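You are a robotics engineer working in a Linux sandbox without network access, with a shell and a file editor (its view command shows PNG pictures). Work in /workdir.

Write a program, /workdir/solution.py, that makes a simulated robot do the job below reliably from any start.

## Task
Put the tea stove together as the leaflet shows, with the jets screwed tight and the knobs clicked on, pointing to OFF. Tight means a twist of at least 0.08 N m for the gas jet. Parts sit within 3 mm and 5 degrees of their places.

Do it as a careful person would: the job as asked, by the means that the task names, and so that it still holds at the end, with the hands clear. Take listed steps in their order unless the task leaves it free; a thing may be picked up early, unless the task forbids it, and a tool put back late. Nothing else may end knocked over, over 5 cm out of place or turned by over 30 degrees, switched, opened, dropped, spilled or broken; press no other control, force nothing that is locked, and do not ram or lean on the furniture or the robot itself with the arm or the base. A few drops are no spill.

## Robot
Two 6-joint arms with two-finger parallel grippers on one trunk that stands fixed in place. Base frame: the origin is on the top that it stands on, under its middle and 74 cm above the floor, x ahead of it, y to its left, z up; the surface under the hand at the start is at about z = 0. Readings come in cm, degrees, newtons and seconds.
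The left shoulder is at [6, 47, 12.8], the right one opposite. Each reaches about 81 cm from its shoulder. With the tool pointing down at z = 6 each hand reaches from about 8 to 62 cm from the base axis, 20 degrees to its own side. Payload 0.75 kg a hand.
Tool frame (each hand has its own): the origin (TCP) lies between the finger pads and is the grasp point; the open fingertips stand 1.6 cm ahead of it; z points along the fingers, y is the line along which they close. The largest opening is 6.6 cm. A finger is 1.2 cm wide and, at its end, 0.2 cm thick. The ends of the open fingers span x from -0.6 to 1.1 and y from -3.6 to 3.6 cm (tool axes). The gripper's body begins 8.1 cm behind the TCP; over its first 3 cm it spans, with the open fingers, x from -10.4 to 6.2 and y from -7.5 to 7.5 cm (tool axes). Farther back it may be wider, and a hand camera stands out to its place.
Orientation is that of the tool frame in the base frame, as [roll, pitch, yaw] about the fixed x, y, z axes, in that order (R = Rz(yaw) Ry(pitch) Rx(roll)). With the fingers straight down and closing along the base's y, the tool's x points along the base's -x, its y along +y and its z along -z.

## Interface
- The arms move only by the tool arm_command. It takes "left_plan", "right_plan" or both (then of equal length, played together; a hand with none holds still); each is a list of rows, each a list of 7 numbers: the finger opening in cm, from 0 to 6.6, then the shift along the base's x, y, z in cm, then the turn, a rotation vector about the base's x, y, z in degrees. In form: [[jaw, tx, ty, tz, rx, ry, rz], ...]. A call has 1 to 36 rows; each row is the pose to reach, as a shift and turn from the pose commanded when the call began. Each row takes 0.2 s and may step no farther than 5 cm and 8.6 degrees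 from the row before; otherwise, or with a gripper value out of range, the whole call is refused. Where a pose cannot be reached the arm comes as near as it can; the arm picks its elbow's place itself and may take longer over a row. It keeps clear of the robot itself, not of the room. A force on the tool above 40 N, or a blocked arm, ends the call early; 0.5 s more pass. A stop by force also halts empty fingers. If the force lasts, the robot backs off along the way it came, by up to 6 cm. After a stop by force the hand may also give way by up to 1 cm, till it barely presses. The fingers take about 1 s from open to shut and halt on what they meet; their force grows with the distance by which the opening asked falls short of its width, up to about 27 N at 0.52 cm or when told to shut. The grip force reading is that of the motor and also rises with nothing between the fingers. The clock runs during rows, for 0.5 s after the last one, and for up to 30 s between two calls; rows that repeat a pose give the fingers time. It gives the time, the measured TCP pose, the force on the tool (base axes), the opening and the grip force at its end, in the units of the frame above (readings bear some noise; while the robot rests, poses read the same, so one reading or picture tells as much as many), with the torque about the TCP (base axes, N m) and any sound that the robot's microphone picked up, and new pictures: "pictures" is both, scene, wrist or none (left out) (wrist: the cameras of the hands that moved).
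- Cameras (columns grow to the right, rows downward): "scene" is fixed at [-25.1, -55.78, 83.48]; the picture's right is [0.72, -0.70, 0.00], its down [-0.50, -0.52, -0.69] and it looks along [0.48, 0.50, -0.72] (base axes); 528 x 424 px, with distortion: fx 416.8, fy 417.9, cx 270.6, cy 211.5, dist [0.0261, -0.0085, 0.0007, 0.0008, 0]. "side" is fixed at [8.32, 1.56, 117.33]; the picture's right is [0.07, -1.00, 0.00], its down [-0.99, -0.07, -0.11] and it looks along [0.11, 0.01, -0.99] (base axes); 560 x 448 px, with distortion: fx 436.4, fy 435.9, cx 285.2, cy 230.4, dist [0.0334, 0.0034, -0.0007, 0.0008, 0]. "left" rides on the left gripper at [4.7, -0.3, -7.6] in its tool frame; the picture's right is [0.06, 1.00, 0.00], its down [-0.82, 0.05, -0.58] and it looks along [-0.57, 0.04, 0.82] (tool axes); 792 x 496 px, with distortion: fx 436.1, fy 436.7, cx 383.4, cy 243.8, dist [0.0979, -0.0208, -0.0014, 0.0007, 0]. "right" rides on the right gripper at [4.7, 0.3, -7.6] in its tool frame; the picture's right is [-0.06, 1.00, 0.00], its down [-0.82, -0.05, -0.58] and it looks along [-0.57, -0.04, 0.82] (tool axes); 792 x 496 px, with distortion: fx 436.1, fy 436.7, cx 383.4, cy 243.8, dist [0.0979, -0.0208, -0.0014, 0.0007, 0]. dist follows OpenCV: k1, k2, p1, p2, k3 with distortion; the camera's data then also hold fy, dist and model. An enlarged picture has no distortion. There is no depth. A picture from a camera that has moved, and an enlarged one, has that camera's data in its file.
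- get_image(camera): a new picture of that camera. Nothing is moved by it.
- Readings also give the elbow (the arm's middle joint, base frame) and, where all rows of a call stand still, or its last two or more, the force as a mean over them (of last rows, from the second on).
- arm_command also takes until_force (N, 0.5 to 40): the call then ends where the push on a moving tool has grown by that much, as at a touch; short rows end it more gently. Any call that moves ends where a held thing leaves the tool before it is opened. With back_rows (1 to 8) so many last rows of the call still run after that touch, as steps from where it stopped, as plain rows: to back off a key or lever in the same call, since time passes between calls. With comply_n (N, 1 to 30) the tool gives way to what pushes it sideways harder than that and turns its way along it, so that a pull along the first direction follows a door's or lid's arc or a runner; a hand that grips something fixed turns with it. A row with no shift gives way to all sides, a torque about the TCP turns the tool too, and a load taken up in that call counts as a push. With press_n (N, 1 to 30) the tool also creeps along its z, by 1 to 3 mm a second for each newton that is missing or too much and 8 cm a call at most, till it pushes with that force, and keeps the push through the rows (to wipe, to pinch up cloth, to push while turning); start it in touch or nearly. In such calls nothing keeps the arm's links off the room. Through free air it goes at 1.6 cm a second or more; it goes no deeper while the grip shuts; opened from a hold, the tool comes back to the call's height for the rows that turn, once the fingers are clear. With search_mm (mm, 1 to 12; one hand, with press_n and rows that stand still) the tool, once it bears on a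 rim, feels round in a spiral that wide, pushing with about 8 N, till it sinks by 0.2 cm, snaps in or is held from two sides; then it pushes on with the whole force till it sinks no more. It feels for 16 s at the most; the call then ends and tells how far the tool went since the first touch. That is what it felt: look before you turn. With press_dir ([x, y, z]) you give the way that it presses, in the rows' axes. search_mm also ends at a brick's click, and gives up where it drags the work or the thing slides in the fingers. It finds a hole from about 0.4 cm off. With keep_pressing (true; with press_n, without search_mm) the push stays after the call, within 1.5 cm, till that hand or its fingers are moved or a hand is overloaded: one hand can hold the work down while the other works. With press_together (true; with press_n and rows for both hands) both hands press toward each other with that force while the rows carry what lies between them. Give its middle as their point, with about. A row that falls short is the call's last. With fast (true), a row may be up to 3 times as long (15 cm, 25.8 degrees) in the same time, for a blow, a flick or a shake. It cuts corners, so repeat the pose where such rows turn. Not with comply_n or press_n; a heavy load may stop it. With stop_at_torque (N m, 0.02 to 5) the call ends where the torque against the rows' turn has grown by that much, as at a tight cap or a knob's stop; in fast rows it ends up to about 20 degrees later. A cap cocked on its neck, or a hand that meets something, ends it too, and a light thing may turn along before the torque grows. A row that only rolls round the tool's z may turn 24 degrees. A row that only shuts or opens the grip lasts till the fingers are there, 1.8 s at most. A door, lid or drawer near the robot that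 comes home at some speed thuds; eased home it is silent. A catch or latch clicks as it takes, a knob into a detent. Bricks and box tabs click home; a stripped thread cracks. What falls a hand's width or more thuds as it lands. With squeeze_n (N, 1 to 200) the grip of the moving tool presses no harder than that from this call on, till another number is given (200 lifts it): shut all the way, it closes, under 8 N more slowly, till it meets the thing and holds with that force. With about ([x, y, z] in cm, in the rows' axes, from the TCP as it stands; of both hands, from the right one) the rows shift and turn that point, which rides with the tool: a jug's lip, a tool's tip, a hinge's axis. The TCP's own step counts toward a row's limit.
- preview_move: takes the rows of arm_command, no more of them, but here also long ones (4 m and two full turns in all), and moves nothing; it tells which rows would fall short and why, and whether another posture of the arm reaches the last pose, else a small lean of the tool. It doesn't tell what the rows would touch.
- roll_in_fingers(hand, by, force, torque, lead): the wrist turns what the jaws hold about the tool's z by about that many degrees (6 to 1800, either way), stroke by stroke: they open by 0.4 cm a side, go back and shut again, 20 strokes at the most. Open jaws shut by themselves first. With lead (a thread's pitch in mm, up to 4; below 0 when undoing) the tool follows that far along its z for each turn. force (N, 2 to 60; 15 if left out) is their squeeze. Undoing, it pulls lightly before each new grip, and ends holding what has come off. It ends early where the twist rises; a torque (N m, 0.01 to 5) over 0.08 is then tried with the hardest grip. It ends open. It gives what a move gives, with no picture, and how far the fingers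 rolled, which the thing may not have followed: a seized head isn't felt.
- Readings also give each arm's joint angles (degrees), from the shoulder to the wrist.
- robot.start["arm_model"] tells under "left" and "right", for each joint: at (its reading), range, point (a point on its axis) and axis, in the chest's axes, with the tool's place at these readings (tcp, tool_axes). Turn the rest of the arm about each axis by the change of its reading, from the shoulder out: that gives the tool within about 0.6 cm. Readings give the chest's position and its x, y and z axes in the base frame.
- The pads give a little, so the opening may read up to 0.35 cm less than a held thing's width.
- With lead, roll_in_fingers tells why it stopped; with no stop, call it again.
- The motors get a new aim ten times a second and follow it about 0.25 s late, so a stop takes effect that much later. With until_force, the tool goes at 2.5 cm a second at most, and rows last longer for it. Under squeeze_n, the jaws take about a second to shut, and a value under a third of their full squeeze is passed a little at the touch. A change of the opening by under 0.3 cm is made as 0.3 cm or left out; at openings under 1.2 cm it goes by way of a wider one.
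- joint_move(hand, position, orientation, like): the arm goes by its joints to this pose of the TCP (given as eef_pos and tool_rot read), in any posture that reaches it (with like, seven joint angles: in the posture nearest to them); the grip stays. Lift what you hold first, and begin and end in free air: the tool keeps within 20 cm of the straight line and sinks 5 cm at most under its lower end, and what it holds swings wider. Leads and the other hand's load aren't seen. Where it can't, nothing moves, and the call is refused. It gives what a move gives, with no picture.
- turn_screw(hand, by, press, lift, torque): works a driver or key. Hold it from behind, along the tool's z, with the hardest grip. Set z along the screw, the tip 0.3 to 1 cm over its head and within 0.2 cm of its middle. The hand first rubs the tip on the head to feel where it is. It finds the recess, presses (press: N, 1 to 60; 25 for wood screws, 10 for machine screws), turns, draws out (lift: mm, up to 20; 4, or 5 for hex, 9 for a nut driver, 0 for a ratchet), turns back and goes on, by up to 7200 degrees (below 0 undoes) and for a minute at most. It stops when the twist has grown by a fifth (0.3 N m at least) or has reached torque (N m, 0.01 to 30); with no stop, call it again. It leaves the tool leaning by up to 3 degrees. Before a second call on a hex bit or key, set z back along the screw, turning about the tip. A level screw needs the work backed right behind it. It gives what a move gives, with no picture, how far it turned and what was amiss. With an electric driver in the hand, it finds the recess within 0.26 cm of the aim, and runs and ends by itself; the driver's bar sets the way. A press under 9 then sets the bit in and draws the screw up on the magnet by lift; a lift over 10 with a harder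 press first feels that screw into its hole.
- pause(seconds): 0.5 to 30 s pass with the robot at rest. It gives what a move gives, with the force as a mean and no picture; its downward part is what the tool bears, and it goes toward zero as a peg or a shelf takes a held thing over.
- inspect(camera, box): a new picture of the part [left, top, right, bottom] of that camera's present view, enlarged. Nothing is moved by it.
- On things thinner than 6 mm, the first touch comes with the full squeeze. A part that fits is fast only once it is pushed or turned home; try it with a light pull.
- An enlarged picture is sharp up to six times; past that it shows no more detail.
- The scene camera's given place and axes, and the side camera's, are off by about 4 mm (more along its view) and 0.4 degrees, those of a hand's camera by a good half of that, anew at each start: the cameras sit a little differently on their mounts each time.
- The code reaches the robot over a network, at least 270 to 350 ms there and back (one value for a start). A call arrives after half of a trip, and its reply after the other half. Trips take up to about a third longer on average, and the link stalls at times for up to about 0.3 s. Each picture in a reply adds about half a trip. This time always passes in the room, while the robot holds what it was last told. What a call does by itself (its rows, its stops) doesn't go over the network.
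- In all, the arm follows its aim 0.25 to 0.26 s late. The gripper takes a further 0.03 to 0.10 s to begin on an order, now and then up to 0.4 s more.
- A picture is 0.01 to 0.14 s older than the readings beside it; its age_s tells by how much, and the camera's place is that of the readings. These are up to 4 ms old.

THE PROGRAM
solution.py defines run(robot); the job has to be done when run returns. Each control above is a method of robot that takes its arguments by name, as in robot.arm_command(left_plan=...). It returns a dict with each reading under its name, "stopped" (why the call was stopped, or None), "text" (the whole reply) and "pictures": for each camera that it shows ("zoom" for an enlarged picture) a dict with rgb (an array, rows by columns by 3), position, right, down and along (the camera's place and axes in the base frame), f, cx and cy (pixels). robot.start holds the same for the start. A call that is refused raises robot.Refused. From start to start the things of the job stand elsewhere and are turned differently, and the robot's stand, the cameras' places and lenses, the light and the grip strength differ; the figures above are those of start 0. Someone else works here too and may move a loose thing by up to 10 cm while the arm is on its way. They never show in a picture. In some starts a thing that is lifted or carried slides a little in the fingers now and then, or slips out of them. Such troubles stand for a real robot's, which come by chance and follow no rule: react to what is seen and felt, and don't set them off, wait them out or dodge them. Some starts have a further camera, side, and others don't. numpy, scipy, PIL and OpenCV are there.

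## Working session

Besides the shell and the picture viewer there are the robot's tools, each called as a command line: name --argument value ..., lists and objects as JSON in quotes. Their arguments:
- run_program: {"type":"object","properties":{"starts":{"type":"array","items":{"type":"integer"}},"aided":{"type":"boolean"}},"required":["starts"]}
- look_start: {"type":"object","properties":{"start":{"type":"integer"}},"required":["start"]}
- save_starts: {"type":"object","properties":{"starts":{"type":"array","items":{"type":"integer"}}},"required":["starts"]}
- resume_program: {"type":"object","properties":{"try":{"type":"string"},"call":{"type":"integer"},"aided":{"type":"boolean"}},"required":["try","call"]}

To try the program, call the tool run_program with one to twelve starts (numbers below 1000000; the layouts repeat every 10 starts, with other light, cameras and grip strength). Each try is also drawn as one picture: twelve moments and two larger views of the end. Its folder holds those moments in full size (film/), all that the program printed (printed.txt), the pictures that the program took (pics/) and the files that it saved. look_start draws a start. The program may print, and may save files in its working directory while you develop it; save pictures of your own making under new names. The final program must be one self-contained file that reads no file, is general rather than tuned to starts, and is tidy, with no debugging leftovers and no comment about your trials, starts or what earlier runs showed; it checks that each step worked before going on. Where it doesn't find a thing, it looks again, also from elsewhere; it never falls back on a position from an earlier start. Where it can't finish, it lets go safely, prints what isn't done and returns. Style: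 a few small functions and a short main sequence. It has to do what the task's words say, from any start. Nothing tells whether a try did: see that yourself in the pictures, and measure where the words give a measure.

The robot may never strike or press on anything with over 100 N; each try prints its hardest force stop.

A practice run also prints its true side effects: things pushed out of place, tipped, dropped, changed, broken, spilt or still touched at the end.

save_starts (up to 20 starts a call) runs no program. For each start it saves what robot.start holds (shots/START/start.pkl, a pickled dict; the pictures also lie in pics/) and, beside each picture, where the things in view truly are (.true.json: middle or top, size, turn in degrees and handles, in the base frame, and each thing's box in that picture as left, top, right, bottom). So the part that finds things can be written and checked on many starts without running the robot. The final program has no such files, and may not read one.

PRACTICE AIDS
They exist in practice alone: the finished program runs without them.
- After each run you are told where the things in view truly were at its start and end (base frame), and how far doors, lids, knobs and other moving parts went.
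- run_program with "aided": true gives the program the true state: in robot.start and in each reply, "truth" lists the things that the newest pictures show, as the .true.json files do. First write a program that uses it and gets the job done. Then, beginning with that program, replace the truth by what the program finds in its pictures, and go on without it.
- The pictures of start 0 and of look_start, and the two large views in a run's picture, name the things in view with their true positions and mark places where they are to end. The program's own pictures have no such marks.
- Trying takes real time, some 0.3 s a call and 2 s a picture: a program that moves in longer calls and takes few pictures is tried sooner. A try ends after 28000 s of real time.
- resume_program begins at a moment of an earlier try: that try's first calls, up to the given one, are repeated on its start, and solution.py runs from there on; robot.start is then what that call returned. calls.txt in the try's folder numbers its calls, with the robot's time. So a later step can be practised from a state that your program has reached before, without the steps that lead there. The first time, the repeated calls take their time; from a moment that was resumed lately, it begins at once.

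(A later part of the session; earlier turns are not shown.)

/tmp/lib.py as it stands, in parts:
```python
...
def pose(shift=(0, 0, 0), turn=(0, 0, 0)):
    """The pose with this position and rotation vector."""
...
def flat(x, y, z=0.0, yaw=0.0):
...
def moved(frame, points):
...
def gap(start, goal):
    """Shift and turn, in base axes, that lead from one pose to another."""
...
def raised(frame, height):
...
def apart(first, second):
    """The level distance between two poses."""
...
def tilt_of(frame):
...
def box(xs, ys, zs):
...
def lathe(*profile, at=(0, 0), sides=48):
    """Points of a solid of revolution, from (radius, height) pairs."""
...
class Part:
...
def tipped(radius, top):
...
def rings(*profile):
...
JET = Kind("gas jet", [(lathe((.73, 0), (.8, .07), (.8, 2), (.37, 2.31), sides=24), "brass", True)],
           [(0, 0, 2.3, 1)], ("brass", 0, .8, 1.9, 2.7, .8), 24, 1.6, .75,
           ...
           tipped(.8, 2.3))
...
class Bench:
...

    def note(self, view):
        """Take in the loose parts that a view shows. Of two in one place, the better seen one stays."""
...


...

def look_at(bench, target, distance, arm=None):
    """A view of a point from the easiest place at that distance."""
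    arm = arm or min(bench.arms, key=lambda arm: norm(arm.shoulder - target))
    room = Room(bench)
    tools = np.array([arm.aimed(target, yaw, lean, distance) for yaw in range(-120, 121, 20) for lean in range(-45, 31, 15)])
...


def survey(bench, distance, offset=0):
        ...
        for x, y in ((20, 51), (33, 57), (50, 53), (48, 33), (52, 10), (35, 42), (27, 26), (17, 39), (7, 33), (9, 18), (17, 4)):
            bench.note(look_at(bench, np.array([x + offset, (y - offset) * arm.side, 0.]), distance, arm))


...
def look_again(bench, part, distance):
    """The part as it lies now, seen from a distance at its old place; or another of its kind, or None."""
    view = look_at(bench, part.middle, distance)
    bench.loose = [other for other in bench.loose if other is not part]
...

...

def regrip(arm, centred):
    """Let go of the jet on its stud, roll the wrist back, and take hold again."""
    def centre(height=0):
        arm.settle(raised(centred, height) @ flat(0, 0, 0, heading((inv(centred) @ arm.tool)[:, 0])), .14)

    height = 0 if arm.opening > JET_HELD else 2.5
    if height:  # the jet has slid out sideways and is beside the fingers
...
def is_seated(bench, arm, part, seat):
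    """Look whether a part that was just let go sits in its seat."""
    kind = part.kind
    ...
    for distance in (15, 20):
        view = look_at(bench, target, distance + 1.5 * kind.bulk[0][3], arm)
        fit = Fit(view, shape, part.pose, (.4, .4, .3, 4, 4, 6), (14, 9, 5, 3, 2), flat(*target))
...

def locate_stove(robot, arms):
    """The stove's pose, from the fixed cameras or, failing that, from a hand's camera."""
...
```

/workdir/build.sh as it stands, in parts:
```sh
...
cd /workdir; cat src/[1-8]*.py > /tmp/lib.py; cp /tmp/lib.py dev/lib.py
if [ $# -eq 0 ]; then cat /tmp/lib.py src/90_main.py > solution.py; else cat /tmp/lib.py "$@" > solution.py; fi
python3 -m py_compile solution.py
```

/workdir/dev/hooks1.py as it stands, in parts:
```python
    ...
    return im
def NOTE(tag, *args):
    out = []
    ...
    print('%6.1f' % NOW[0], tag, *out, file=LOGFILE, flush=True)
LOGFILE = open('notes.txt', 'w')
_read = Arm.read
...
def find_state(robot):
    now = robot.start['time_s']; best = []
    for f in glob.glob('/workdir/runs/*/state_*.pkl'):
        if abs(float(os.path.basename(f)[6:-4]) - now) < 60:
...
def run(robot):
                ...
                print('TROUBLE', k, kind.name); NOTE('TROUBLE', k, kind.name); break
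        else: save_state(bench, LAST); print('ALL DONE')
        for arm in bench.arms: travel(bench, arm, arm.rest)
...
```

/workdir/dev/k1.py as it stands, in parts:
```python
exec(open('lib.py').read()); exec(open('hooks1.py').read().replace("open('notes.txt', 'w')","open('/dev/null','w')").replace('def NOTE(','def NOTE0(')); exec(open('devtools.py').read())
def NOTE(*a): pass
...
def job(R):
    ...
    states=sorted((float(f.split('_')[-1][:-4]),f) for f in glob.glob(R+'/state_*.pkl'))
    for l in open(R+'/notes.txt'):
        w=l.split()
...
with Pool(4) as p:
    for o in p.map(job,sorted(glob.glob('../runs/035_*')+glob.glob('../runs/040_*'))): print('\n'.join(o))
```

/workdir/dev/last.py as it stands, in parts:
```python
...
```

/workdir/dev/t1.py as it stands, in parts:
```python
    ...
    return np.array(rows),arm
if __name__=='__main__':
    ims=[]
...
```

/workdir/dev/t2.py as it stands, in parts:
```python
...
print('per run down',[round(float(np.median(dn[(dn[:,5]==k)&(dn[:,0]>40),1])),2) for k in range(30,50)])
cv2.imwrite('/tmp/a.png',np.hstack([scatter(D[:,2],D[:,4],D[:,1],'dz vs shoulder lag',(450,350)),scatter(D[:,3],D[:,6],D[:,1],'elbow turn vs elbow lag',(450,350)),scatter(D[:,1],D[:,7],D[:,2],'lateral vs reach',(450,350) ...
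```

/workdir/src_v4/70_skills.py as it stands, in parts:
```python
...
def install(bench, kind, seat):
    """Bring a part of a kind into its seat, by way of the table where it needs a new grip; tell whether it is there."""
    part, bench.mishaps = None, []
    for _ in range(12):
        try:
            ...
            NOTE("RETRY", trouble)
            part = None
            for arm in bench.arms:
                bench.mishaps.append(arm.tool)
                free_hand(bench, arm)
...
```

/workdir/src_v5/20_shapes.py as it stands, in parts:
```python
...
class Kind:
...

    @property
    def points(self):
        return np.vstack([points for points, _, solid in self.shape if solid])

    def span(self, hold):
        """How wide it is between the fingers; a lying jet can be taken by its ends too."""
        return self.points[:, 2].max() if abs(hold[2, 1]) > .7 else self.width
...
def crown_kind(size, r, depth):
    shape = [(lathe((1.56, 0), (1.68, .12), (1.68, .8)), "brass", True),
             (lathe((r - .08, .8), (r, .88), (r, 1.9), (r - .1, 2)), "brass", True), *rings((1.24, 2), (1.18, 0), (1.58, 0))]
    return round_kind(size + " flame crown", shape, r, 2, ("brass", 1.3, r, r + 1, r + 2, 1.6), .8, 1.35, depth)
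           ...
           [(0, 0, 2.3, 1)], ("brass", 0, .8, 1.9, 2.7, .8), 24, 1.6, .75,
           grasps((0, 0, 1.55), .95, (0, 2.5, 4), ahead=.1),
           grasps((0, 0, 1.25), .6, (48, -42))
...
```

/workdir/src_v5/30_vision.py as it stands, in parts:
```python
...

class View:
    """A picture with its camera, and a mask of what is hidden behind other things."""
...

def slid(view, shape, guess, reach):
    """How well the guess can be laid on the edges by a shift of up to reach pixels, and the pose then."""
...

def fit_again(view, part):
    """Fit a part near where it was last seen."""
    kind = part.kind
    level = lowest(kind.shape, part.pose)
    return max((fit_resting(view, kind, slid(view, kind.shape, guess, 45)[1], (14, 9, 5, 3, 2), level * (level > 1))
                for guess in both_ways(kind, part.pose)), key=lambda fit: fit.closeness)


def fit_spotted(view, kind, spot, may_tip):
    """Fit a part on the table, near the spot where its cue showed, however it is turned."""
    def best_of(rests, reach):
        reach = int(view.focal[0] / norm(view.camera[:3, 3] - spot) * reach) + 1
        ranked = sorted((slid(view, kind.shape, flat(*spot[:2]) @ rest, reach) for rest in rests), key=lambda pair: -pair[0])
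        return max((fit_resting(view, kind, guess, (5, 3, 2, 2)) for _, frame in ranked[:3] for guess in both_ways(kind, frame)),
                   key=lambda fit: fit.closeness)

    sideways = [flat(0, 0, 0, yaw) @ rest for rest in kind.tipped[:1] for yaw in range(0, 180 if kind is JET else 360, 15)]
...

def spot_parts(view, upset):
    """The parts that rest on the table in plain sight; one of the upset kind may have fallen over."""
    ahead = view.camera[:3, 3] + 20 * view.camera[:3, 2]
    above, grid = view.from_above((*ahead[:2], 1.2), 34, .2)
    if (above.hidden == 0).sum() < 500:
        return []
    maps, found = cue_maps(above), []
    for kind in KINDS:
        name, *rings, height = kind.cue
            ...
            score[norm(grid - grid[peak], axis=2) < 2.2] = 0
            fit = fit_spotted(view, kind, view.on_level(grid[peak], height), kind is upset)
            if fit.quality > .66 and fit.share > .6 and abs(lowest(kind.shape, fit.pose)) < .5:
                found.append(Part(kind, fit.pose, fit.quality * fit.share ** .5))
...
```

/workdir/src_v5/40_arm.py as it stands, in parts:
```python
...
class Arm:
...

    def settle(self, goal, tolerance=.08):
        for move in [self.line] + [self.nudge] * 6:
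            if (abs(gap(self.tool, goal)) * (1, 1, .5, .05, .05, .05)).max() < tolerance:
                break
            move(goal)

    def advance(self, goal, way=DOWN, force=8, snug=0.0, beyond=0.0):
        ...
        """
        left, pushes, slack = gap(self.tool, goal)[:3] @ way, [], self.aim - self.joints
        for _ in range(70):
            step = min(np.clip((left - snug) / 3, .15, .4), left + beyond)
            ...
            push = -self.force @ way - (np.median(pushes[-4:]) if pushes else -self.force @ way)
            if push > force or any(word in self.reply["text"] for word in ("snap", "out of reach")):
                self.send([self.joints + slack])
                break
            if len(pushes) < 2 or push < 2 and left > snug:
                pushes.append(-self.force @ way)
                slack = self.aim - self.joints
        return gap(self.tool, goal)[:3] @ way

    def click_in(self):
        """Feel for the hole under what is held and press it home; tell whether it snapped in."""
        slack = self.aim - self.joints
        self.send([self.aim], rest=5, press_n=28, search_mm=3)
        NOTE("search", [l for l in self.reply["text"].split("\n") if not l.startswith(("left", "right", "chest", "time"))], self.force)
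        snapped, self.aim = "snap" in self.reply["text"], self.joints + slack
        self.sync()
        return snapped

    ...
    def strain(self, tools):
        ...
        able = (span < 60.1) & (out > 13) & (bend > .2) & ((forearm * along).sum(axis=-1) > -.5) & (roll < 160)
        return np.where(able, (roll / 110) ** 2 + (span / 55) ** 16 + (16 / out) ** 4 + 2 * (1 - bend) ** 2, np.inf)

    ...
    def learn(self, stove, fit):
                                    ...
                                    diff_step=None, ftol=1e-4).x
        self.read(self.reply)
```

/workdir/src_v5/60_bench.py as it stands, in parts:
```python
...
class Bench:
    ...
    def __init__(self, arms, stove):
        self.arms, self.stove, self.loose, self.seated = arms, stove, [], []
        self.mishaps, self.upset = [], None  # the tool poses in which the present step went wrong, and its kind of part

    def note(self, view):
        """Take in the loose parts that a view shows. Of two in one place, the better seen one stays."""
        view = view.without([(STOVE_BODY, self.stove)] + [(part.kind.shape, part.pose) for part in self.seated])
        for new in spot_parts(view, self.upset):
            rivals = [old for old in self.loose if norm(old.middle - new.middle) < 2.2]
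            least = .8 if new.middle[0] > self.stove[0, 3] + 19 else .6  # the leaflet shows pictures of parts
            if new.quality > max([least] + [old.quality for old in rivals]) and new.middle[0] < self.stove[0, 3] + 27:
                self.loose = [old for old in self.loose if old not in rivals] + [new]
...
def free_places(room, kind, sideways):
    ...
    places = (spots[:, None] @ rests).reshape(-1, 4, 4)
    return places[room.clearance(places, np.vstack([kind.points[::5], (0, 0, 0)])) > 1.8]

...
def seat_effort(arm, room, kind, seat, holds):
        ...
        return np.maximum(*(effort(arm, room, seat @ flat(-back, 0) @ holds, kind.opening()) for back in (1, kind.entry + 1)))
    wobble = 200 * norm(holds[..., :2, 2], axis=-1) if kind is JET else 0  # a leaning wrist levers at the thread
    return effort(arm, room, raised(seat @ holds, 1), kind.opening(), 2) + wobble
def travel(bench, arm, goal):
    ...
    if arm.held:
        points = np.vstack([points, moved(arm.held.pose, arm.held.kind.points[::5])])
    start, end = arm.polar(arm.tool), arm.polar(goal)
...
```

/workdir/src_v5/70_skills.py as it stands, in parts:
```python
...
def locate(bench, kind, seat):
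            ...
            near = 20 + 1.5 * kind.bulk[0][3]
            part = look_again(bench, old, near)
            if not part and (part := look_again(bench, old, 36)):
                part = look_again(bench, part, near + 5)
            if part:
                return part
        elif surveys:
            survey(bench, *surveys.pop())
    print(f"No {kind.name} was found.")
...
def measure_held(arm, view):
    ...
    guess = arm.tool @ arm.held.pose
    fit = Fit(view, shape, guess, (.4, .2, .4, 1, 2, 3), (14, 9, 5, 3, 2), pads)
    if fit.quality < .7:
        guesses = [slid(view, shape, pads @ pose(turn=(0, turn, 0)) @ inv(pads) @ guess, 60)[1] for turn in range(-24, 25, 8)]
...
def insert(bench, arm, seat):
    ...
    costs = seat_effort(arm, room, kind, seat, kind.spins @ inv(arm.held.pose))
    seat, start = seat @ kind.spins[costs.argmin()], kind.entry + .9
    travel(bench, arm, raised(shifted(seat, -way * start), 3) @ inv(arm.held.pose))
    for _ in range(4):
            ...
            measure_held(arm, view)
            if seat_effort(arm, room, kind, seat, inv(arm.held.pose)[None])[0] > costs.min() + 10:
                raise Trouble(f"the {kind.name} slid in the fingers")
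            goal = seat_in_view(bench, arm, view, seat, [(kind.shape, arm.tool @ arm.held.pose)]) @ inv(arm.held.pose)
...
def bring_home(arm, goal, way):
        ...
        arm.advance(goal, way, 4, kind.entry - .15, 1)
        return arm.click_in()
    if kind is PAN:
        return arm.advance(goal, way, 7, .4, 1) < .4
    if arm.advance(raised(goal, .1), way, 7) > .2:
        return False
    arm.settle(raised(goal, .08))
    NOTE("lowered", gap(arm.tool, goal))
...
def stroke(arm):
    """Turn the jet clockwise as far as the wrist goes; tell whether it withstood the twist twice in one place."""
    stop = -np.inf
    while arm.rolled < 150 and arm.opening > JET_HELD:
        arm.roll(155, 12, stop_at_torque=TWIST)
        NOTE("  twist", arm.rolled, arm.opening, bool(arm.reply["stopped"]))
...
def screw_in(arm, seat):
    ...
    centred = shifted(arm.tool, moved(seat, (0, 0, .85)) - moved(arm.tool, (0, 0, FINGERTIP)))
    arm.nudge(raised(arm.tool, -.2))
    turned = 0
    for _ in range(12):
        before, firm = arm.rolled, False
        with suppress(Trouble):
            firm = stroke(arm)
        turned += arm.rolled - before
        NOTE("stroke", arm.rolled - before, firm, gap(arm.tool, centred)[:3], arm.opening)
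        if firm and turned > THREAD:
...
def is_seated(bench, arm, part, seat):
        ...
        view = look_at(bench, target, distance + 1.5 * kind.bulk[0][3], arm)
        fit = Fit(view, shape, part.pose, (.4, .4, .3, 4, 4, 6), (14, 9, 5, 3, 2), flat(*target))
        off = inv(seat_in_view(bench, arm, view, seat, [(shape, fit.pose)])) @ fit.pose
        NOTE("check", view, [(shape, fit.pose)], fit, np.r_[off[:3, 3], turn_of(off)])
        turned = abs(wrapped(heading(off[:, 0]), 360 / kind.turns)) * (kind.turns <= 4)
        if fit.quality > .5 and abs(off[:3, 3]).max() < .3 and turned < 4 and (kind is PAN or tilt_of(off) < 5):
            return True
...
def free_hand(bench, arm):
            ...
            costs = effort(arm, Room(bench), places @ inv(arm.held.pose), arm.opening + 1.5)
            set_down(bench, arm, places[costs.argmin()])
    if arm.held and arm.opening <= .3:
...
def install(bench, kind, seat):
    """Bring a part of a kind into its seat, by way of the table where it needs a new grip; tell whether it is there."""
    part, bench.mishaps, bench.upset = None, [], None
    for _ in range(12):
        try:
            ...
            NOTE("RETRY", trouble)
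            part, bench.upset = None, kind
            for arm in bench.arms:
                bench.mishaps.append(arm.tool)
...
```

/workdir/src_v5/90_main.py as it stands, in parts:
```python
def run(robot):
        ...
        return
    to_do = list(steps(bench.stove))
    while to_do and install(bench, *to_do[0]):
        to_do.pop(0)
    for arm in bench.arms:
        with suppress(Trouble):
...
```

```bash
cd /workdir && cat > /tmp/c.py <<'E'
import cv2,numpy as np,glob
ims=[]
for f in ['040_start46/n040','040_start46/n041','040_start46/n042','040_start46/n043','040_start46/n044','040_start46/n062','040_start46/n061','040_start46/n028','040_start42/n026','040_start42/n033','040_start42/n034','040_start42/n038']:
    f=glob.glob('runs/'+f+'*')[0]; im=cv2.imread(f); c=cv2.resize(im[0:220,280:480],None,fx=1.5,fy=1.5,interpolation=cv2.INTER_CUBIC); cv2.putText(c,f[14:-4],(2,320),0,.5,(0,255,255)); ims.append(c)
cv2.imwrite('/tmp/m.png',np.vstack([np.hstack(ims[:6]),np.hstack(ims[6:])]))
E
python3 /tmp/c.py
```

```text
(no output)
```

View /tmp/m.png

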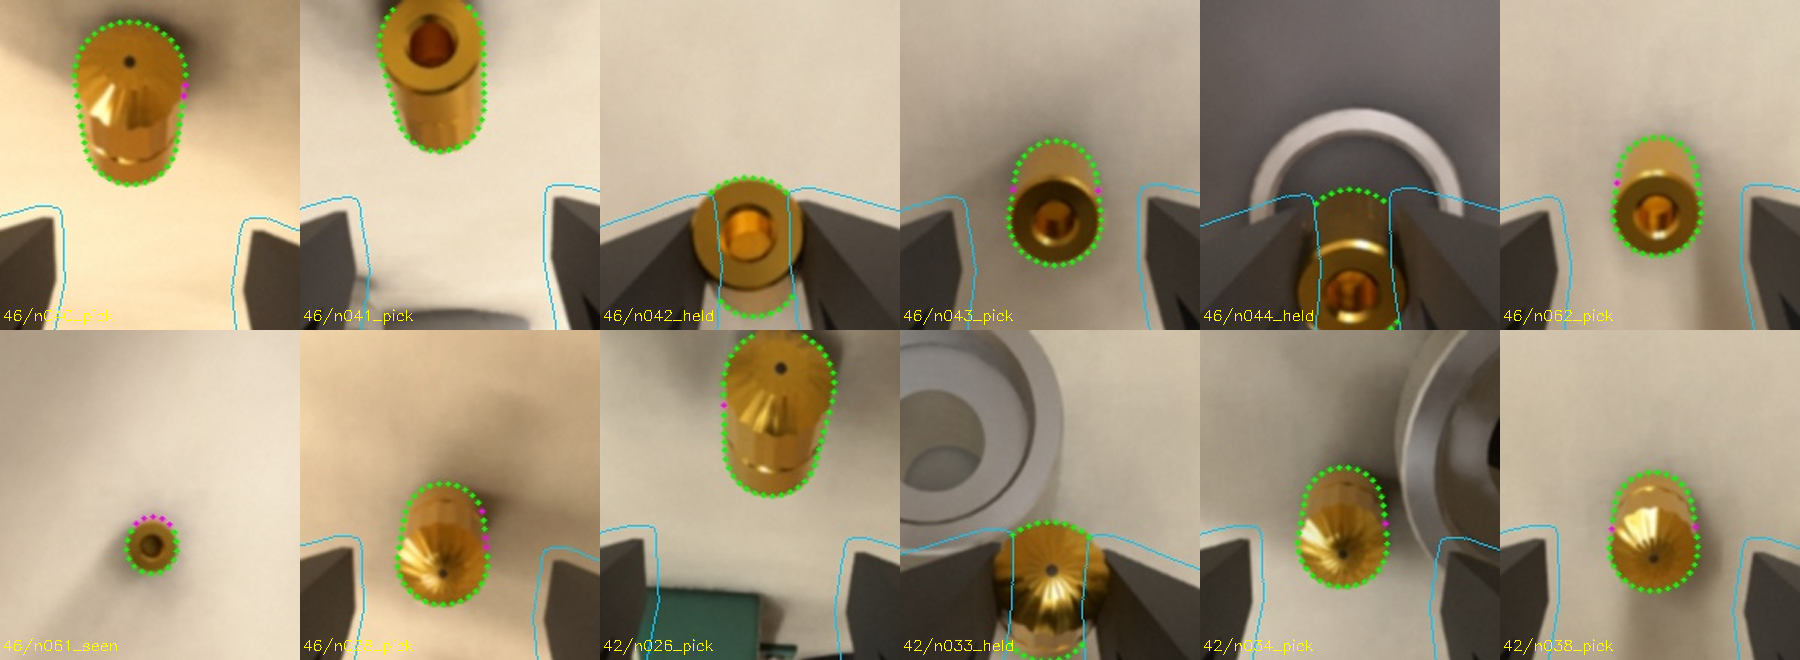

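```bash
cd /workdir/dev && cat > j2.py <<'E'
exec(open('lib.py').read()); exec(open('devtools.py').read())
from multiprocessing import Pool
def hole(view, end):
    best=0
    for x,y in itertools.product(np.arange(-.15,.16,.05),repeat=2):
        inner,outer=view.sample(view.pixels(moved(end,lathe((.28,0),(.48,0),at=(x,y),sides=24))).reshape(2,-1,2))
        best=max(best,np.percentile(abs(np.log((inner+10)/(outer+10))).max(axis=1),30))
    return best
def work(R):
    out=[]; kind=None; T=[]
    for l in open(R+'/notes.txt'):
        if ' plan ' in l: kind='gas jet' in l
        if ' pick #' in l and kind: T.append(float(l.split()[0]))
    for s,mk in run_views(R):
        if any(abs(s['t']-t)<.06 for t in T):
            v=mk(); c=moved(s['tool'],(.3,0,1.2))
            G=[flat(c[0],c[1],0,yaw)@JET.tipped[0] for yaw in range(0,180,10)]+[flat(c[0],c[1])]
            r=sorted((slid(v,JET.shape,g,45) for g in G),key=lambda p:-p[0])
            f=max([fit_resting(v,JET,g2,(14,9,5,3,2)) for _,g in r[:3] for g2 in both_ways(JET,g)],key=lambda f:f.closeness)
            eye=moved(inv(f.pose),v.camera[:3,3])-(0,0,1.15); cos=eye[2]/norm(eye)
            if f.quality<.6 or abs(cos)<.45: continue
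            end=f.pose@flat(0,0,2.3*(cos>0)); h=hole(v,end)
            px=v.pixels(end[:3,3]); im=cv2.getRectSubPix(np.clip(v.rgb[:,:,::-1],0,255).astype(np.uint8),(100,100),(float(px[0]),float(px[1])))
            cv2.putText(im,'%s c%.2f'%(R[-2:],cos),(2,10),0,.4,(255,0,0)); cv2.putText(im,'%.2f'%h,(2,96),0,.5,(255,0,0))
            out.append((h,im))
    return out
if __name__=='__main__':
    L=sorted(sum(Pool(2).map(work,sorted(glob.glob('../runs/035_*')+glob.glob('../runs/040_*'))),[]),key=lambda p:-p[0]); ims=[i for _,i in L]
    while len(ims)%16: ims.append(0*ims[0])
    cv2.imwrite('/tmp/a.png',np.vstack([np.hstack(ims[i:i+16]) for i in range(0,len(ims),16)]))
E
python3 j2.py 2>&1 | grep -v pictures
```

```text
(no output)
```

View /tmp/a.png

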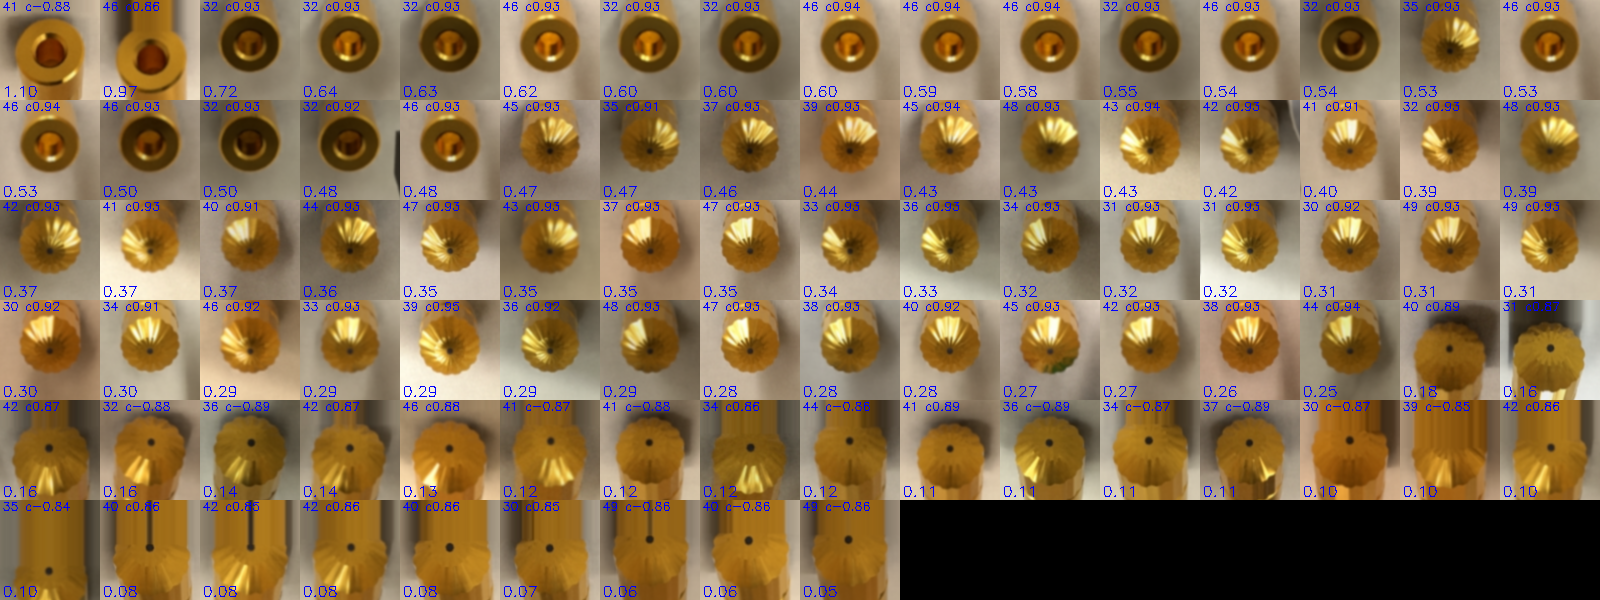

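```bash
cd /workdir/dev && python3 - <<'E'
s=open('j2.py').read()
a=s.index('def hole'); b=s.index('def work')
s=s[:a]+'''def hole(view, end):
    steps=np.arange(-.2,.21,.025)
    spots=box(steps,steps,[0])[:,None]+lathe((0,0),(.18,0),sides=16)
    red=view.sample(view.pixels(moved(end,spots)))[...,0]+10
    return np.log(red[:,16:].min(axis=1)/red[:,0]).max()
'''+s[b:]
open('j2.py','w').write(s)
E
python3 j2.py 2>&1 | grep -v pictures
```

```text
(no output)
```

View /tmp/a.png

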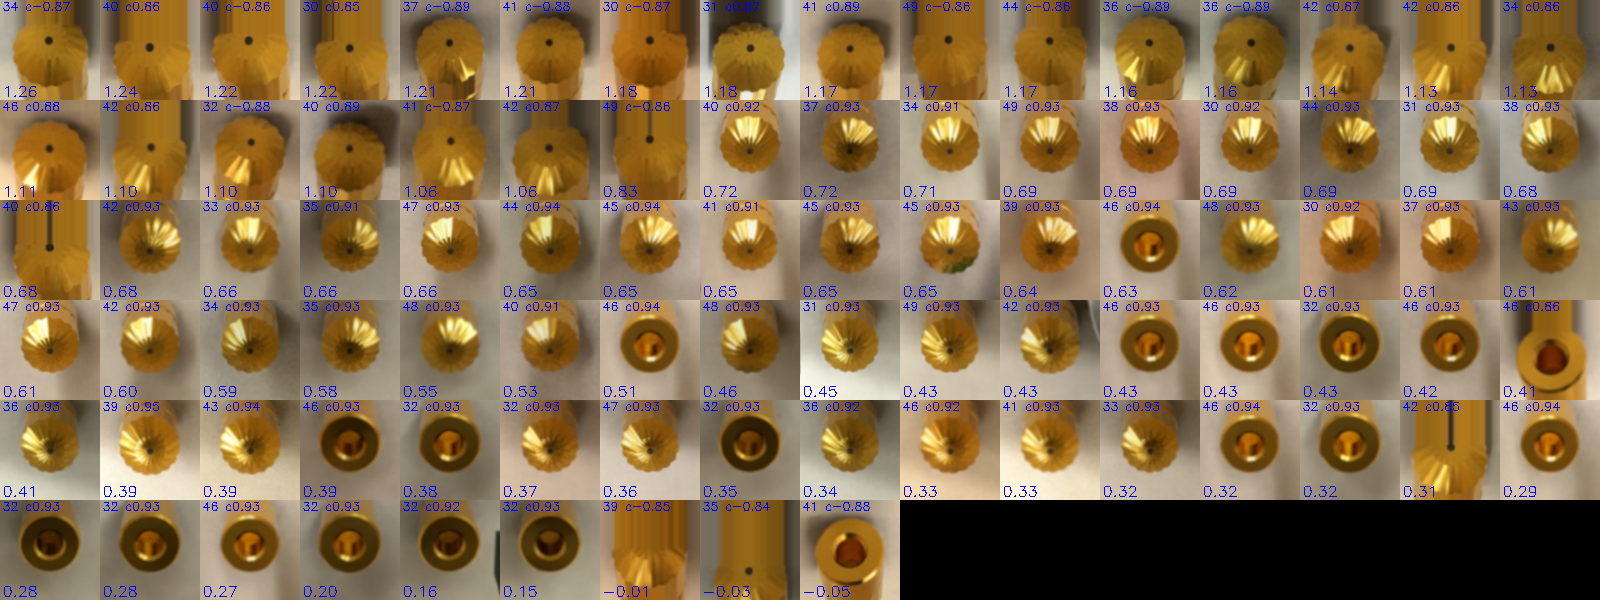

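```bash
cd /workdir/dev && cat > k2.py <<'E'
exec(open('lib.py').read()); exec(open('devtools.py').read())
from multiprocessing import Pool
RS=np.arange(1.2,1.42,.03)
def work(R):
    out=[]; kind=None; T={}
    for l in open(R+'/notes.txt'):
        if ' plan ' in l: kind=CROWNS['large'] if 'large flame' in l else CROWNS['small'] if 'small flame' in l else None
        if (' pick #' in l or ' check #' in l) and kind: T[float(l.split()[0])]=kind,l.split()[1]
    for s,mk in run_views(R):
        if round(s['t'],1) in T:
            kind,what=T[round(s['t'],1)]; v=mk()
            if what=='pick':
                c=moved(s['tool'],(.3,0,1.)); f=fit_again(v,Part(kind,flat(c[0],c[1]))); level=0
            else: continue
            if f.quality<.5: continue
            out.append((kind.name[0],[Fit(v,kind.shape[:2]+rings((r,2)),f.pose,(1,1,.15,.3,.3,10),(5,3,2,2)).quality for r in RS]))
    return out
if __name__=='__main__':
    L=sum(Pool(2).map(work,sorted(glob.glob('../runs/035_*')+glob.glob('../runs/040_*'))),[]); print(RS)
    for k in 'ls': print(k,np.mean([q for n,q in L if n==k],axis=0),np.min([q for n,q in L if n==k],axis=0))
E
python3 k2.py 2>&1 | grep -v pictures; cd ..; cat > /tmp/b.py <<'E'
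import glob,collections,numpy as np
np.set_printoptions(precision=2,suppress=True,linewidth=220)
Q=collections.defaultdict(list)
for d in sorted(glob.glob('runs/035_*')+glob.glob('runs/040_*')):
    kind=None
    for l in open(d+'/notes.txt'):
        w=l.split()
        if w[1]=='plan': kind=w[3] if w[2] in('gas','pan','mixer','spill') else w[4]
        if w[1]=='check':
            v=np.array(l[l.index('[')+1:l.index(']')].split(),float); v[5]=(v[5]+45)%90-45; Q[kind].append(v)
for k,v in Q.items(): v=np.array(v); print(k,len(v),'mean',v.mean(0),'sd',v.std(0),'max',abs(v).max(0))
E
python3 /tmp/b.py
```

```text
[1.2  1.23 1.26 1.29 1.32 1.35 1.38 1.41]
l [0.77 0.7  0.68 0.8  0.9  0.86 0.67 0.61] [0.55 0.52 0.57 0.64 0.83 0.77 0.55 0.51]
s [0.75 0.72 0.78 0.89 0.89 0.69 0.57 0.56] [0.63 0.62 0.64 0.82 0.83 0.57 0.5  0.46]
cup 35 mean [-0.01 -0.02  0.05  0.22 -0.35 -1.67] sd [ 0.07  0.08  0.07  1.26  1.83 28.19] max [ 0.23  0.33  0.42  4.61  6.8  44.79]
crown 36 mean [ 0.04 -0.01 -0.13  0.32 -0.62  0.56] sd [ 0.05  0.05  0.19  2.79  1.35 23.75] max [ 0.13  0.1   0.43  6.48  3.31 44.71]
cap 26 mean [ 0.01 -0.01 -0.1  -0.18  0.52  2.13] sd [ 0.04  0.05  0.04  0.89  0.66 26.12] max [ 0.11  0.1   0.18  2.09  2.75 44.98]
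support 26 mean [ 0.   -0.03  0.03 -0.43 -0.39 -0.01] sd [0.05 0.06 0.04 0.2  0.36 0.34] max [0.1  0.11 0.11 1.   0.92 0.76]
knob 26 mean [-0.02 -0.02  0.08 -0.17 -1.23 -0.64] sd [0.01 0.06 0.09 0.3  0.41 0.86] max [0.06 0.21 0.21 0.8  1.96 2.68]
pan 14 mean [-0.06  0.03 -0.19 -0.71 -5.42 -0.44] sd [0.05 0.13 0.07 2.11 0.37 0.73] max [0.14 0.17 0.31 2.8  5.96 1.16]
```

```bash
cd /workdir && cp -r src src_v5b && cat /tmp/sub.py && cat > /tmp/e1.py <<'E'
exec(open('/tmp/sub.py').read())
P='src/20_shapes.py'
sub(P,'*rings((1.24, 2), (1.18, 0), (1.58, 0))','*rings((1.31, 2), (1.18, 0), (1.58, 0))')
sub(P,'grasps((0, 0, 1.55), .95, (0, 2.5, 4), ahead=.1)','grasps((0, 0, 1.55), .95, (0, 2.5, 4.5, 6.5), ahead=.1)')
sub(P,'''    def span(self, hold):''','''    @property
    def hull(self):
        """Points all round its bulk."""
        return np.vstack([(0, 0, 0)] + [lathe((r, 0), (r, top), at=(x, y), sides=int(3 * r + 4)) for x, y, top, r in self.bulk])

    def span(self, hold):''')

P='src/30_vision.py'
sub(P,'''class View:''','''NARROW, WIDE = (5, 3, 2, 2), (14, 9, 5, 3, 2)  # how far a fit looks for edges, in pixels, round by round


class View:''')
sub(P,'''def slid(view, shape, guess, reach):''','''def closest(fits):
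    return max(fits, key=lambda fit: fit.closeness)


def slid(view, shape, guess, reach):''')
sub(P,'''def fit_again(view, part):
    """Fit a part near where it was last seen."""
    kind = part.kind
    level = lowest(kind.shape, part.pose)
    return max((fit_resting(view, kind, slid(view, kind.shape, guess, 45)[1], (14, 9, 5, 3, 2), level * (level > 1))
                for guess in both_ways(kind, part.pose)), key=lambda fit: fit.closeness)
''','''def shows_hole(view, end):
    """Whether this end of a jet has the wide hole for the stud."""
    steps = np.arange(-.15, .16, .05)
    circles = box(steps, steps, [0])[:, None] + lathe((.28, 0), (.48, 0), sides=24)
    inside, outside = np.split(np.log(view.sample(view.pixels(moved(end, circles))) + 10), 2, axis=1)
    return np.percentile(abs(inside - outside).max(axis=2), 30, axis=1).max() > .45


def fit_again(view, part):
    """Fit a part near where it was last seen."""
    kind, level = part.kind, lowest(part.kind.shape, part.pose)
    guesses = [slid(view, kind.shape, guess, 45)[1] for guess in both_ways(kind, part.pose)]
    fits = [closest(fit_resting(view, kind, guess, reaches, level * (level > 1)) for reaches in (NARROW, WIDE))
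            for guess in guesses]
    eye = moved(inv(fits[0].pose), view.camera[:3, 3])
    if len(fits) == 2 and abs(eye[2]) > .7 * norm(eye):  # seen end on, the outline does not tell which way it lies
        tip_near = eye[2] > 0
        return fits[int(shows_hole(view, fits[0].pose @ flat(0, 0, 2.3 * tip_near)) == tip_near)]
    return closest(fits)
''')
sub(P,'''def fit_spotted(view, kind, spot, may_tip):
    """Fit a part on the table, near the spot where its cue showed, however it is turned."""''','''def fit_spotted(view, kind, spot, level, may_tip):
    """Fit a part on a level surface, near the spot where its cue showed, however it is turned."""''')
sub(P,'''flat(*spot[:2]) @ rest, reach)''','''flat(*spot[:2], level) @ rest, reach)''')
sub(P,'''        return max((fit_resting(view, kind, guess, (5, 3, 2, 2)) for _, frame in ranked[:3] for guess in both_ways(kind, frame)),
                   key=lambda fit: fit.closeness)
''','''        return closest(fit_resting(view, kind, guess, NARROW, level) for _, frame in ranked[:3] for guess in both_ways(kind, frame))
''')
sub(P,'''def spot_parts(view, upset):
    """The parts that rest on the table in plain sight; one of the upset kind may have fallen over."""
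    ahead = view.camera[:3, 3] + 20 * view.camera[:3, 2]
    above, grid = view.from_above((*ahead[:2], 1.2), 34, .2)
    if (above.hidden == 0).sum() < 500:
        return []
    maps, found = cue_maps(above), []
    for kind in KINDS:''','''def spot_parts(view, kinds, level, upset):
    """The parts of these kinds that rest on a level surface in plain sight; those of upset kinds may have fallen over."""
    ahead = view.camera[:3, 3] + 20 * view.camera[:3, 2]
    above, grid = view.from_above((*ahead[:2], level + 1.2), 34, .2)
    if not kinds or (above.hidden == 0).sum() < 500:
        return []
    maps, found = cue_maps(above), []
    for kind in kinds:''')
sub(P,'''            fit = fit_spotted(view, kind, view.on_level(grid[peak], height), kind is upset)
            if fit.quality > .66 and fit.share > .6 and abs(lowest(kind.shape, fit.pose)) < .5:''','''            fit = fit_spotted(view, kind, view.on_level(grid[peak], level + height), level, kind in upset)
            if fit.quality > .66 and fit.share > .6 and abs(lowest(kind.shape, fit.pose) - level) < .5:''')

P='src/40_arm.py'
sub(P,'''    def settle(self, goal, tolerance=.08):
        for move in [self.line] + [self.nudge] * 6:
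            if (abs(gap(self.tool, goal)) * (1, 1, .5, .05, .05, .05)).max() < tolerance:
                break
''','''    def relax(self, bearing=0.0):
        """Aim at the place where the arm is, allowing for its weight; with bearing, let it lean downwards."""
        play = self.play(self.joints)
        self.lead = play * (0, min(bearing, 1), 0, 0, 0, 0)
        self.aim = self.joints + play * (0, bearing - 1.45, -1.1, 0, 0, 0)
        self.sync()

    @property
    def propped(self):
        """Whether something pushes the tool up harder than the joints' friction could feign."""
        return self.force[2] > 16

    def settle(self, goal, tolerance=.08):
        for move in [self.line] + [self.nudge] * 6:
            if (abs(gap(self.tool, goal)) * (1, 1, .5, .05, .05, .05)).max() < tolerance or move == self.nudge and self.propped:
                break
''')
sub(P,'''        left, pushes, slack = gap(self.tool, goal)[:3] @ way, [], self.aim - self.joints
        for _ in range(70):''','''        left, pushes = gap(self.tool, goal)[:3] @ way, []
        for _ in range(70):''')
sub(P,'''            if push > force or any(word in self.reply["text"] for word in ("snap", "out of reach")):
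                self.send([self.joints + slack])
                break
            if len(pushes) < 2 or push < 2 and left > snug:
                pushes.append(-self.force @ way)
                slack = self.aim - self.joints
''','''            if push > force or self.propped or any(word in self.reply["text"] for word in ("snap", "out of reach")):
                self.relax(1)
                break
            if len(pushes) < 2 or push < 2 and left > snug:
                pushes.append(-self.force @ way)
''')
sub(P,'''    def click_in(self):
        """Feel for the hole under what is held and press it home; tell whether it snapped in."""
        slack = self.aim - self.joints
        self.send([self.aim], rest=5, press_n=28, search_mm=3)''','''    def feel_in(self, force):
        """Feel for the hole under what is held and press it home; tell whether it snapped in."""
        self.send([self.aim], rest=5, press_n=force, search_mm=3)''')
sub(P,'''        snapped, self.aim = "snap" in self.reply["text"], self.joints + slack
        self.sync()
''','''        snapped = "snap" in self.reply["text"]
        self.relax(1)
''')
sub(P,'''(roll / 110) ** 2 + (span / 55) ** 16 + (16 / out) ** 4 + 2 * (1 - bend) ** 2, np.inf)''','''(roll / 110) ** 2 + 7 / (60.6 - span) + (16 / out) ** 4 + 2 * (1 - bend) ** 2, np.inf)''')
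sub(P,'''        self.read(self.reply)

''','''        self.shoulder = moved(pose(self.errors[12:15], self.errors[15:]), self.points[1])
        self.read(self.reply)

''')

P='src/60_bench.py'
sub(P,'''        self.mishaps, self.upset = [], None  # the tool poses in which the present step went wrong, and its kind of part
''','''        self.mishaps = []  # the tool poses in which the present step went wrong
        self.upset = set()  # kinds of part that may have fallen over, or onto the stove
''')
sub(P,'''        view = view.without([(STOVE_BODY, self.stove)] + [(part.kind.shape, part.pose) for part in self.seated])
        for new in spot_parts(view, self.upset):
            rivals = [old for old in self.loose if norm(old.middle - new.middle) < 2.2]
            least = .8 if new.middle[0] > self.stove[0, 3] + 19 else .6  # the leaflet shows pictures of parts
''','''        view = view.without([(part.kind.shape, part.pose) for part in self.seated])
        found = spot_parts(view.without([(STOVE_BODY, self.stove)]), KINDS, 0, self.upset)
        found += [part for part in spot_parts(view, self.upset, TOP + .25, self.upset)
                  if (abs(moved(inv(self.stove), part.middle)[:2]) < (10, 17)).all() and part.quality > .8]
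        for new in found:
            rivals = [old for old in self.loose if norm(old.middle - new.middle) < 2.2]
            least = .8 if new.middle[0] > self.stove[0, 3] + 19 else .6  # the leaflet shows pictures of parts
            if new.kind is not SUPPORT and any(old.kind is SUPPORT and apart(old.pose, new.pose) < 7.5 for old in self.loose):
                continue
''')
sub(P,'''np.vstack([kind.points[::5], (0, 0, 0)])) > 1.8]''','''kind.hull) > 1.6]''')
sub(P,'''moved(arm.held.pose, arm.held.kind.points[::5])''','''moved(arm.held.pose, arm.held.kind.hull)''')
sub(P,'''wobble = 200 * norm(holds[..., :2, 2], axis=-1) if kind is JET else 0''','''wobble = (19 * norm(holds[..., :2, 2], axis=-1)) ** 2 if kind is JET else 0''')

P='src/70_skills.py'
sub(P,'''            part = look_again(bench, old, near)
            if not part and (part := look_again(bench, old, 36)):
                part = look_again(bench, part, near + 5)
            if part:
                return part
        elif surveys:
''','''            if part := look_again(bench, old, near):
                return part
            bench.upset.add(kind)
            if (part := look_again(bench, old, 36)) and (part := look_again(bench, part, near + 5)):
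                return part
        elif surveys:
            bench.upset.add(kind)
''')
sub(P,'''    fit = Fit(view, shape, guess, (.4, .2, .4, 1, 2, 3), (14, 9, 5, 3, 2), pads)
''','''    fit = closest(Fit(view, shape, start, (.4, .2, .4, 1, 2, 3), reaches, pads)
                  for start, reaches in ((guess, WIDE), (guess, NARROW), (slid(view, shape, guess, 20)[1], NARROW)))
''')
sub(P,'''    seat, start = seat @ kind.spins[costs.argmin()], kind.entry + .9
''','''    seat, start, taken = seat @ kind.spins[costs.argmin()], kind.entry + .9, arm.held.pose
''')
sub(P,'''            if seat_effort(arm, room, kind, seat, inv(arm.held.pose)[None])[0] > costs.min() + 10:
''','''            slide = norm(gap(taken, arm.held.pose) / (.6, .6, .6, 6, 6, 6))
            if slide > 1 and seat_effort(arm, room, kind, seat, inv(arm.held.pose)[None])[0] > costs.min() + 10:
''')
sub(P,'''        return arm.click_in()
''','''        return arm.feel_in(28)
''')
sub(P,'''    if arm.advance(raised(goal, .1), way, 7) > .2:
        return False
''','''    if .15 < arm.advance(raised(goal, .1), way, 7) < kind.entry + .2:
        arm.feel_in(4)
    if arm.tool[2, 3] > goal[2, 3] + .3:
        return False
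''')
sub(P,'''    stop = -np.inf
''','''    stop = -np.inf
    arm.relax(1.3)
''')
sub(P,'''    arm.nudge(raised(arm.tool, -.2))
    turned = 0
    for _ in range(12):
''','''    turned, misses = 0, 0
    while misses < 4:
''')
sub(P,'''        turned += arm.rolled - before
''','''        turned, misses = turned + arm.rolled - before, misses + (arm.rolled - before < 100)
''')
sub(P,'''        fit = Fit(view, shape, part.pose, (.4, .4, .3, 4, 4, 6), (14, 9, 5, 3, 2), flat(*target))
        off = inv(seat_in_view(bench, arm, view, seat, [(shape, fit.pose)])) @ fit.pose
''','''        seen = seat_in_view(bench, arm, view, seat, [(shape, part.pose)])
        fit = closest(Fit(view, shape, guess, (.4, .4, .3, 4, 4, 6), reaches, flat(*target))
                      for guess, reaches in ((seen, NARROW), (part.pose, WIDE)))
        off = inv(seen) @ fit.pose
''')
sub(P,'''abs(off[:3, 3]).max() < .3 and turned''','''(abs(off[:3, 3]) < (.3, .3, .35)).all() and turned''')
sub(P,'''            set_down(bench, arm, places[costs.argmin()])''','''            set_down(bench, arm, places[(costs + .1 * norm(places[:, :3, 3] - arm.tool[:3, 3], axis=1)).argmin()])''')
sub(P,'''    part, bench.mishaps, bench.upset = None, [], None
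''','''    part, bench.mishaps = None, []
''')
sub(P,'''            part, bench.upset = None, kind
''','''            part = None
            bench.upset.add(kind)
''')
E
python3 /tmp/e1.py && ./build.sh dev/hooks1.py dev/last.py && echo ok
```

```text
def sub(path, old, new):
    s = open(path).read()
    assert s.count(old) == 1, (path, s.count(old), old[:60])
    open(path, 'w').write(s.replace(old, new))
ok
```

```bash
cd /workdir && cat > /tmp/e2.py <<'E'
exec(open('/tmp/sub.py').read())
P='src/40_arm.py'
sub(P,'''.max() < tolerance or move == self.nudge and self.propped:
                break
            move(goal)
''','''.max() < tolerance:
                break
            move(goal)
            if self.propped:
                break
''')
P='src/70_skills.py'
sub(P,'''    while misses < 4:
''','''    for _ in range(14):
''')
sub(P,'''        turned, misses = turned + arm.rolled - before, misses + (arm.rolled - before < 100)
''','''        turned += arm.rolled - before
''')
sub(P,'''            regrip(arm, centred)
        if turned > 2 * THREAD and arm.opening > JET_HELD:
''','''            regrip(arm, centred)
        misses = 0 if arm.opening > JET_HELD else misses + 1
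        if misses > 1:
            break
        if turned > 2 * THREAD and not misses:
''')
P='src/60_bench.py'
sub(P,'''    def note(self, view):''','''    def nearest_arm(self, point):
        return min(self.arms, key=lambda arm: norm(arm.shoulder - point))

    def note(self, view):''')
sub(P,'''def look_at(bench, target, distance, arm=None):
    """A view of a point from the easiest place at that distance."""
    arm = arm or min(bench.arms, key=lambda arm: norm(arm.shoulder - target))
''','''def look_at(bench, arm, target, distance):
    """A view of a point from the easiest place at that distance."""
''')
sub(P,'''look_at(bench, np.array([x + offset, (y - offset) * arm.side, 0.]), distance, arm)''','''look_at(bench, arm, np.array([x + offset, (y - offset) * arm.side, 0.]), distance)''')
P='src/70_skills.py'
sub(P,'look_at(bench, part.middle, distance)','look_at(bench, bench.nearest_arm(part.middle), part.middle, distance)')
sub(P,'look_at(bench, target, distance + 1.5 * kind.bulk[0][3], arm)','look_at(bench, arm, target, distance + 1.5 * kind.bulk[0][3])')
sub(P,'"""Look whether a part that was just let go sits in its seat."""','"""Look whether a part sits in its seat; if not, note where it is."""')
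P='src/80_steps.py'
sub(P,'''def locate_stove(robot, arms):''','''def disturbed(bench):
    """The pan supports stand loose in the arms' way: look at them once more, and give the steps to do again."""
    for part in [part for part in bench.seated if part.kind is SUPPORT]:
        seat = part.pose
        with suppress(Trouble):
            if not is_seated(bench, bench.nearest_arm(part.middle), part, seat):
                bench.seated.remove(part)
                bench.loose.append(part)
                yield SUPPORT, seat


def assemble(bench, to_do):
    """Take steps in their order until one fails; tell which are left."""
    return list(itertools.dropwhile(lambda step: install(bench, *step), to_do))


def locate_stove(robot, arms):''')
P='src/90_main.py'
sub(P,'''    to_do = list(steps(bench.stove))
    while to_do and install(bench, *to_do[0]):
        to_do.pop(0)
''','''    to_do = assemble(bench, steps(bench.stove)) or assemble(bench, disturbed(bench))
''')
sub('dev/last.py',"else: save_state(bench, LAST); print('ALL DONE')","else: save_state(bench, LAST); print('ALL DONE', assemble(bench, disturbed(bench)))")
E
python3 /tmp/e2.py && grep -n "look_at(" src/*.py dev/*.py | grep -v lib.py | cut -c1-150 && ./build.sh dev/hooks1.py dev/last.py && cd dev && cat > f3.py <<'E'
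exec(open('lib.py').read()); exec(open('hooks1.py').read().replace("open('notes.txt', 'w')","open('/dev/null','w')").replace('def NOTE(','def NOTE0(')); exec(open('devtools.py').read())
def NOTE(*a): pass
from multiprocessing import Pool
def job(R):
    out=[]; views={round(s['t'],1):(s,mk) for s,mk in run_views(R)}; n=0
    states=sorted((float(f.split('_')[-1][:-4]),f) for f in glob.glob(R+'/state_*.pkl'))
    for l in open(R+'/notes.txt'):
        w=l.split()
        if w[1] not in('seen',): continue
        t=float(w[0]); f=([f for tt,f in states if tt<t] or [states[0][1]])[-1]; bench,k=load_state(None,f)
        if t not in views or k>12: continue
        s,mk=views[t]; view=mk()
        if view.covered(view.pixels(moved(bench.stove,(2.4,0,TOP))),view.hidden) : continue
        kind=list(steps(bench.stove))[k][0]; n+=1
        view=view.without([(p.kind.shape,p.pose) for p in bench.seated])
        kinds=KINDS if R[-1] in '03' else [kind]
        for p in spot_parts(view,kinds,TOP+.25,kinds):
            loc=moved(inv(bench.stove),p.middle)
            if (abs(loc[:2])<(10,17)).all(): out.append('%s %s k%d %s %s t%.0f q%.2f'%(R[8:],w[2],k,p.kind.name,loc,tilt_of(p.pose),p.quality))
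    return out+['%s views %d'%(R[8:],n)]
with Pool(2) as p:
    for o in p.map(job,sorted(glob.glob('../runs/040_*'))): print('\n'.join(o))
E
time python3 f3.py 2>&1 | grep -v pictures | head -70
```

```text
python3.13: can't open file '/workdir/f3.py': [Errno 2] No such file or directoryTraceback (most recent call last):
  File "/tmp/e2.py", line 67, in <module>
    sub('dev/last.py',"else: save_state(bench, LAST); print('ALL DONE')","else: save_state(bench, LAST); print('ALL DONE', assemble(bench, disturbed(bench)))")
    ~~~^^^^^^^^^^^^^^^^^^^^^^^^^^^^^^^^^^^^^^^^^^^^^^^^^^^^^^^^^^^^^^^^^^^^^^^^^^^^^^^^^^^^^^^^^^^^^^^^^^^^^^^^^^^^^^^^^^^^^^^^^^^^^^^^^^^^^^^^^^^^^^^^^^^^^^^^
  File "<string>", line 3, in sub
AssertionError: ('dev/last.py', 0, "else: save_state(bench, LAST); print('ALL DONE')")

real	0m0.030s
user	0m0.017s
sys	0m0.013s
```

```bash
cd /workdir && sed -i "s/else: save_state(bench, LAST); print('ALL DONE')/else: save_state(bench, LAST); print('ALL DONE', assemble(bench, disturbed(bench)))/" dev/hooks1.py && grep -c disturbed dev/hooks1.py; grep -n "look_at(" dev/*.py | grep -v lib.py | cut -c1-150; ./build.sh dev/hooks1.py dev/last.py && cd dev && cat > f3.py <<'E'
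exec(open('lib.py').read()); exec(open('hooks1.py').read().replace("open('notes.txt', 'w')","open('/dev/null','w')").replace('def NOTE(','def NOTE0(')); exec(open('devtools.py').read())
def NOTE(*a): pass
from multiprocessing import Pool
def job(R):
    out=[]; views={round(s['t'],1):(s,mk) for s,mk in run_views(R)}; n=0
    states=sorted((float(f.split('_')[-1][:-4]),f) for f in glob.glob(R+'/state_*.pkl'))
    for l in open(R+'/notes.txt'):
        w=l.split()
        if w[1] not in('seen',): continue
        t=float(w[0]); f=([f for tt,f in states if tt<t] or [states[0][1]])[-1]; bench,k=load_state(None,f)
        if t not in views or k>12: continue
        s,mk=views[t]; view=mk()
        if view.covered(view.pixels(moved(bench.stove,(2.4,0,TOP))),view.hidden) : continue
        kind=list(steps(bench.stove))[k][0]; n+=1
        view=view.without([(p.kind.shape,p.pose) for p in bench.seated])
        kinds=KINDS if R[-1] in '03' else [kind]
        for p in spot_parts(view,kinds,TOP+.25,kinds):
            loc=moved(inv(bench.stove),p.middle)
            if (abs(loc[:2])<(10,17)).all(): out.append('%s %s k%d %s %s t%.0f q%.2f'%(R[8:],w[2],k,p.kind.name,loc,tilt_of(p.pose),p.quality))
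    return out+['%s views %d'%(R[8:],n)]
with Pool(2) as p:
    for o in p.map(job,sorted(glob.glob('../runs/040_*'))): print('\n'.join(o))
E
time python3 f3.py 2>&1 | grep -v pictures | head -70
```

```text
1
040_start40 views 5
040_start41 #66 k3 mixer cup [ 2.46 -8.44  6.98] t0 q0.78
040_start41 #109 k3 mixer cup [ 2.35 -8.76  6.77] t0 q0.68
040_start41 #143 k3 mixer cup [ 3.06 -8.05  7.59] t90 q0.75
040_start41 #171 k3 mixer cup [ 2.43 -8.2   6.72] t0 q0.63
040_start41 views 14
040_start42 views 11
040_start43 views 6
040_start44 views 9
040_start45 views 4
040_start46 views 2
040_start47 #65 k1 gas jet [3.29 4.21 6.01] t90 q0.73
040_start47 #74 k1 gas jet [3.02 4.82 5.97] t90 q0.67
040_start47 #87 k1 gas jet [3.02 4.18 6.03] t90 q0.78
040_start47 #96 k1 gas jet [2.94 5.33 6.05] t90 q0.64
040_start47 views 10
040_start48 views 3
040_start49 views 3
real	0m29.781s
user	0m51.670s
sys	0m1.562s
```

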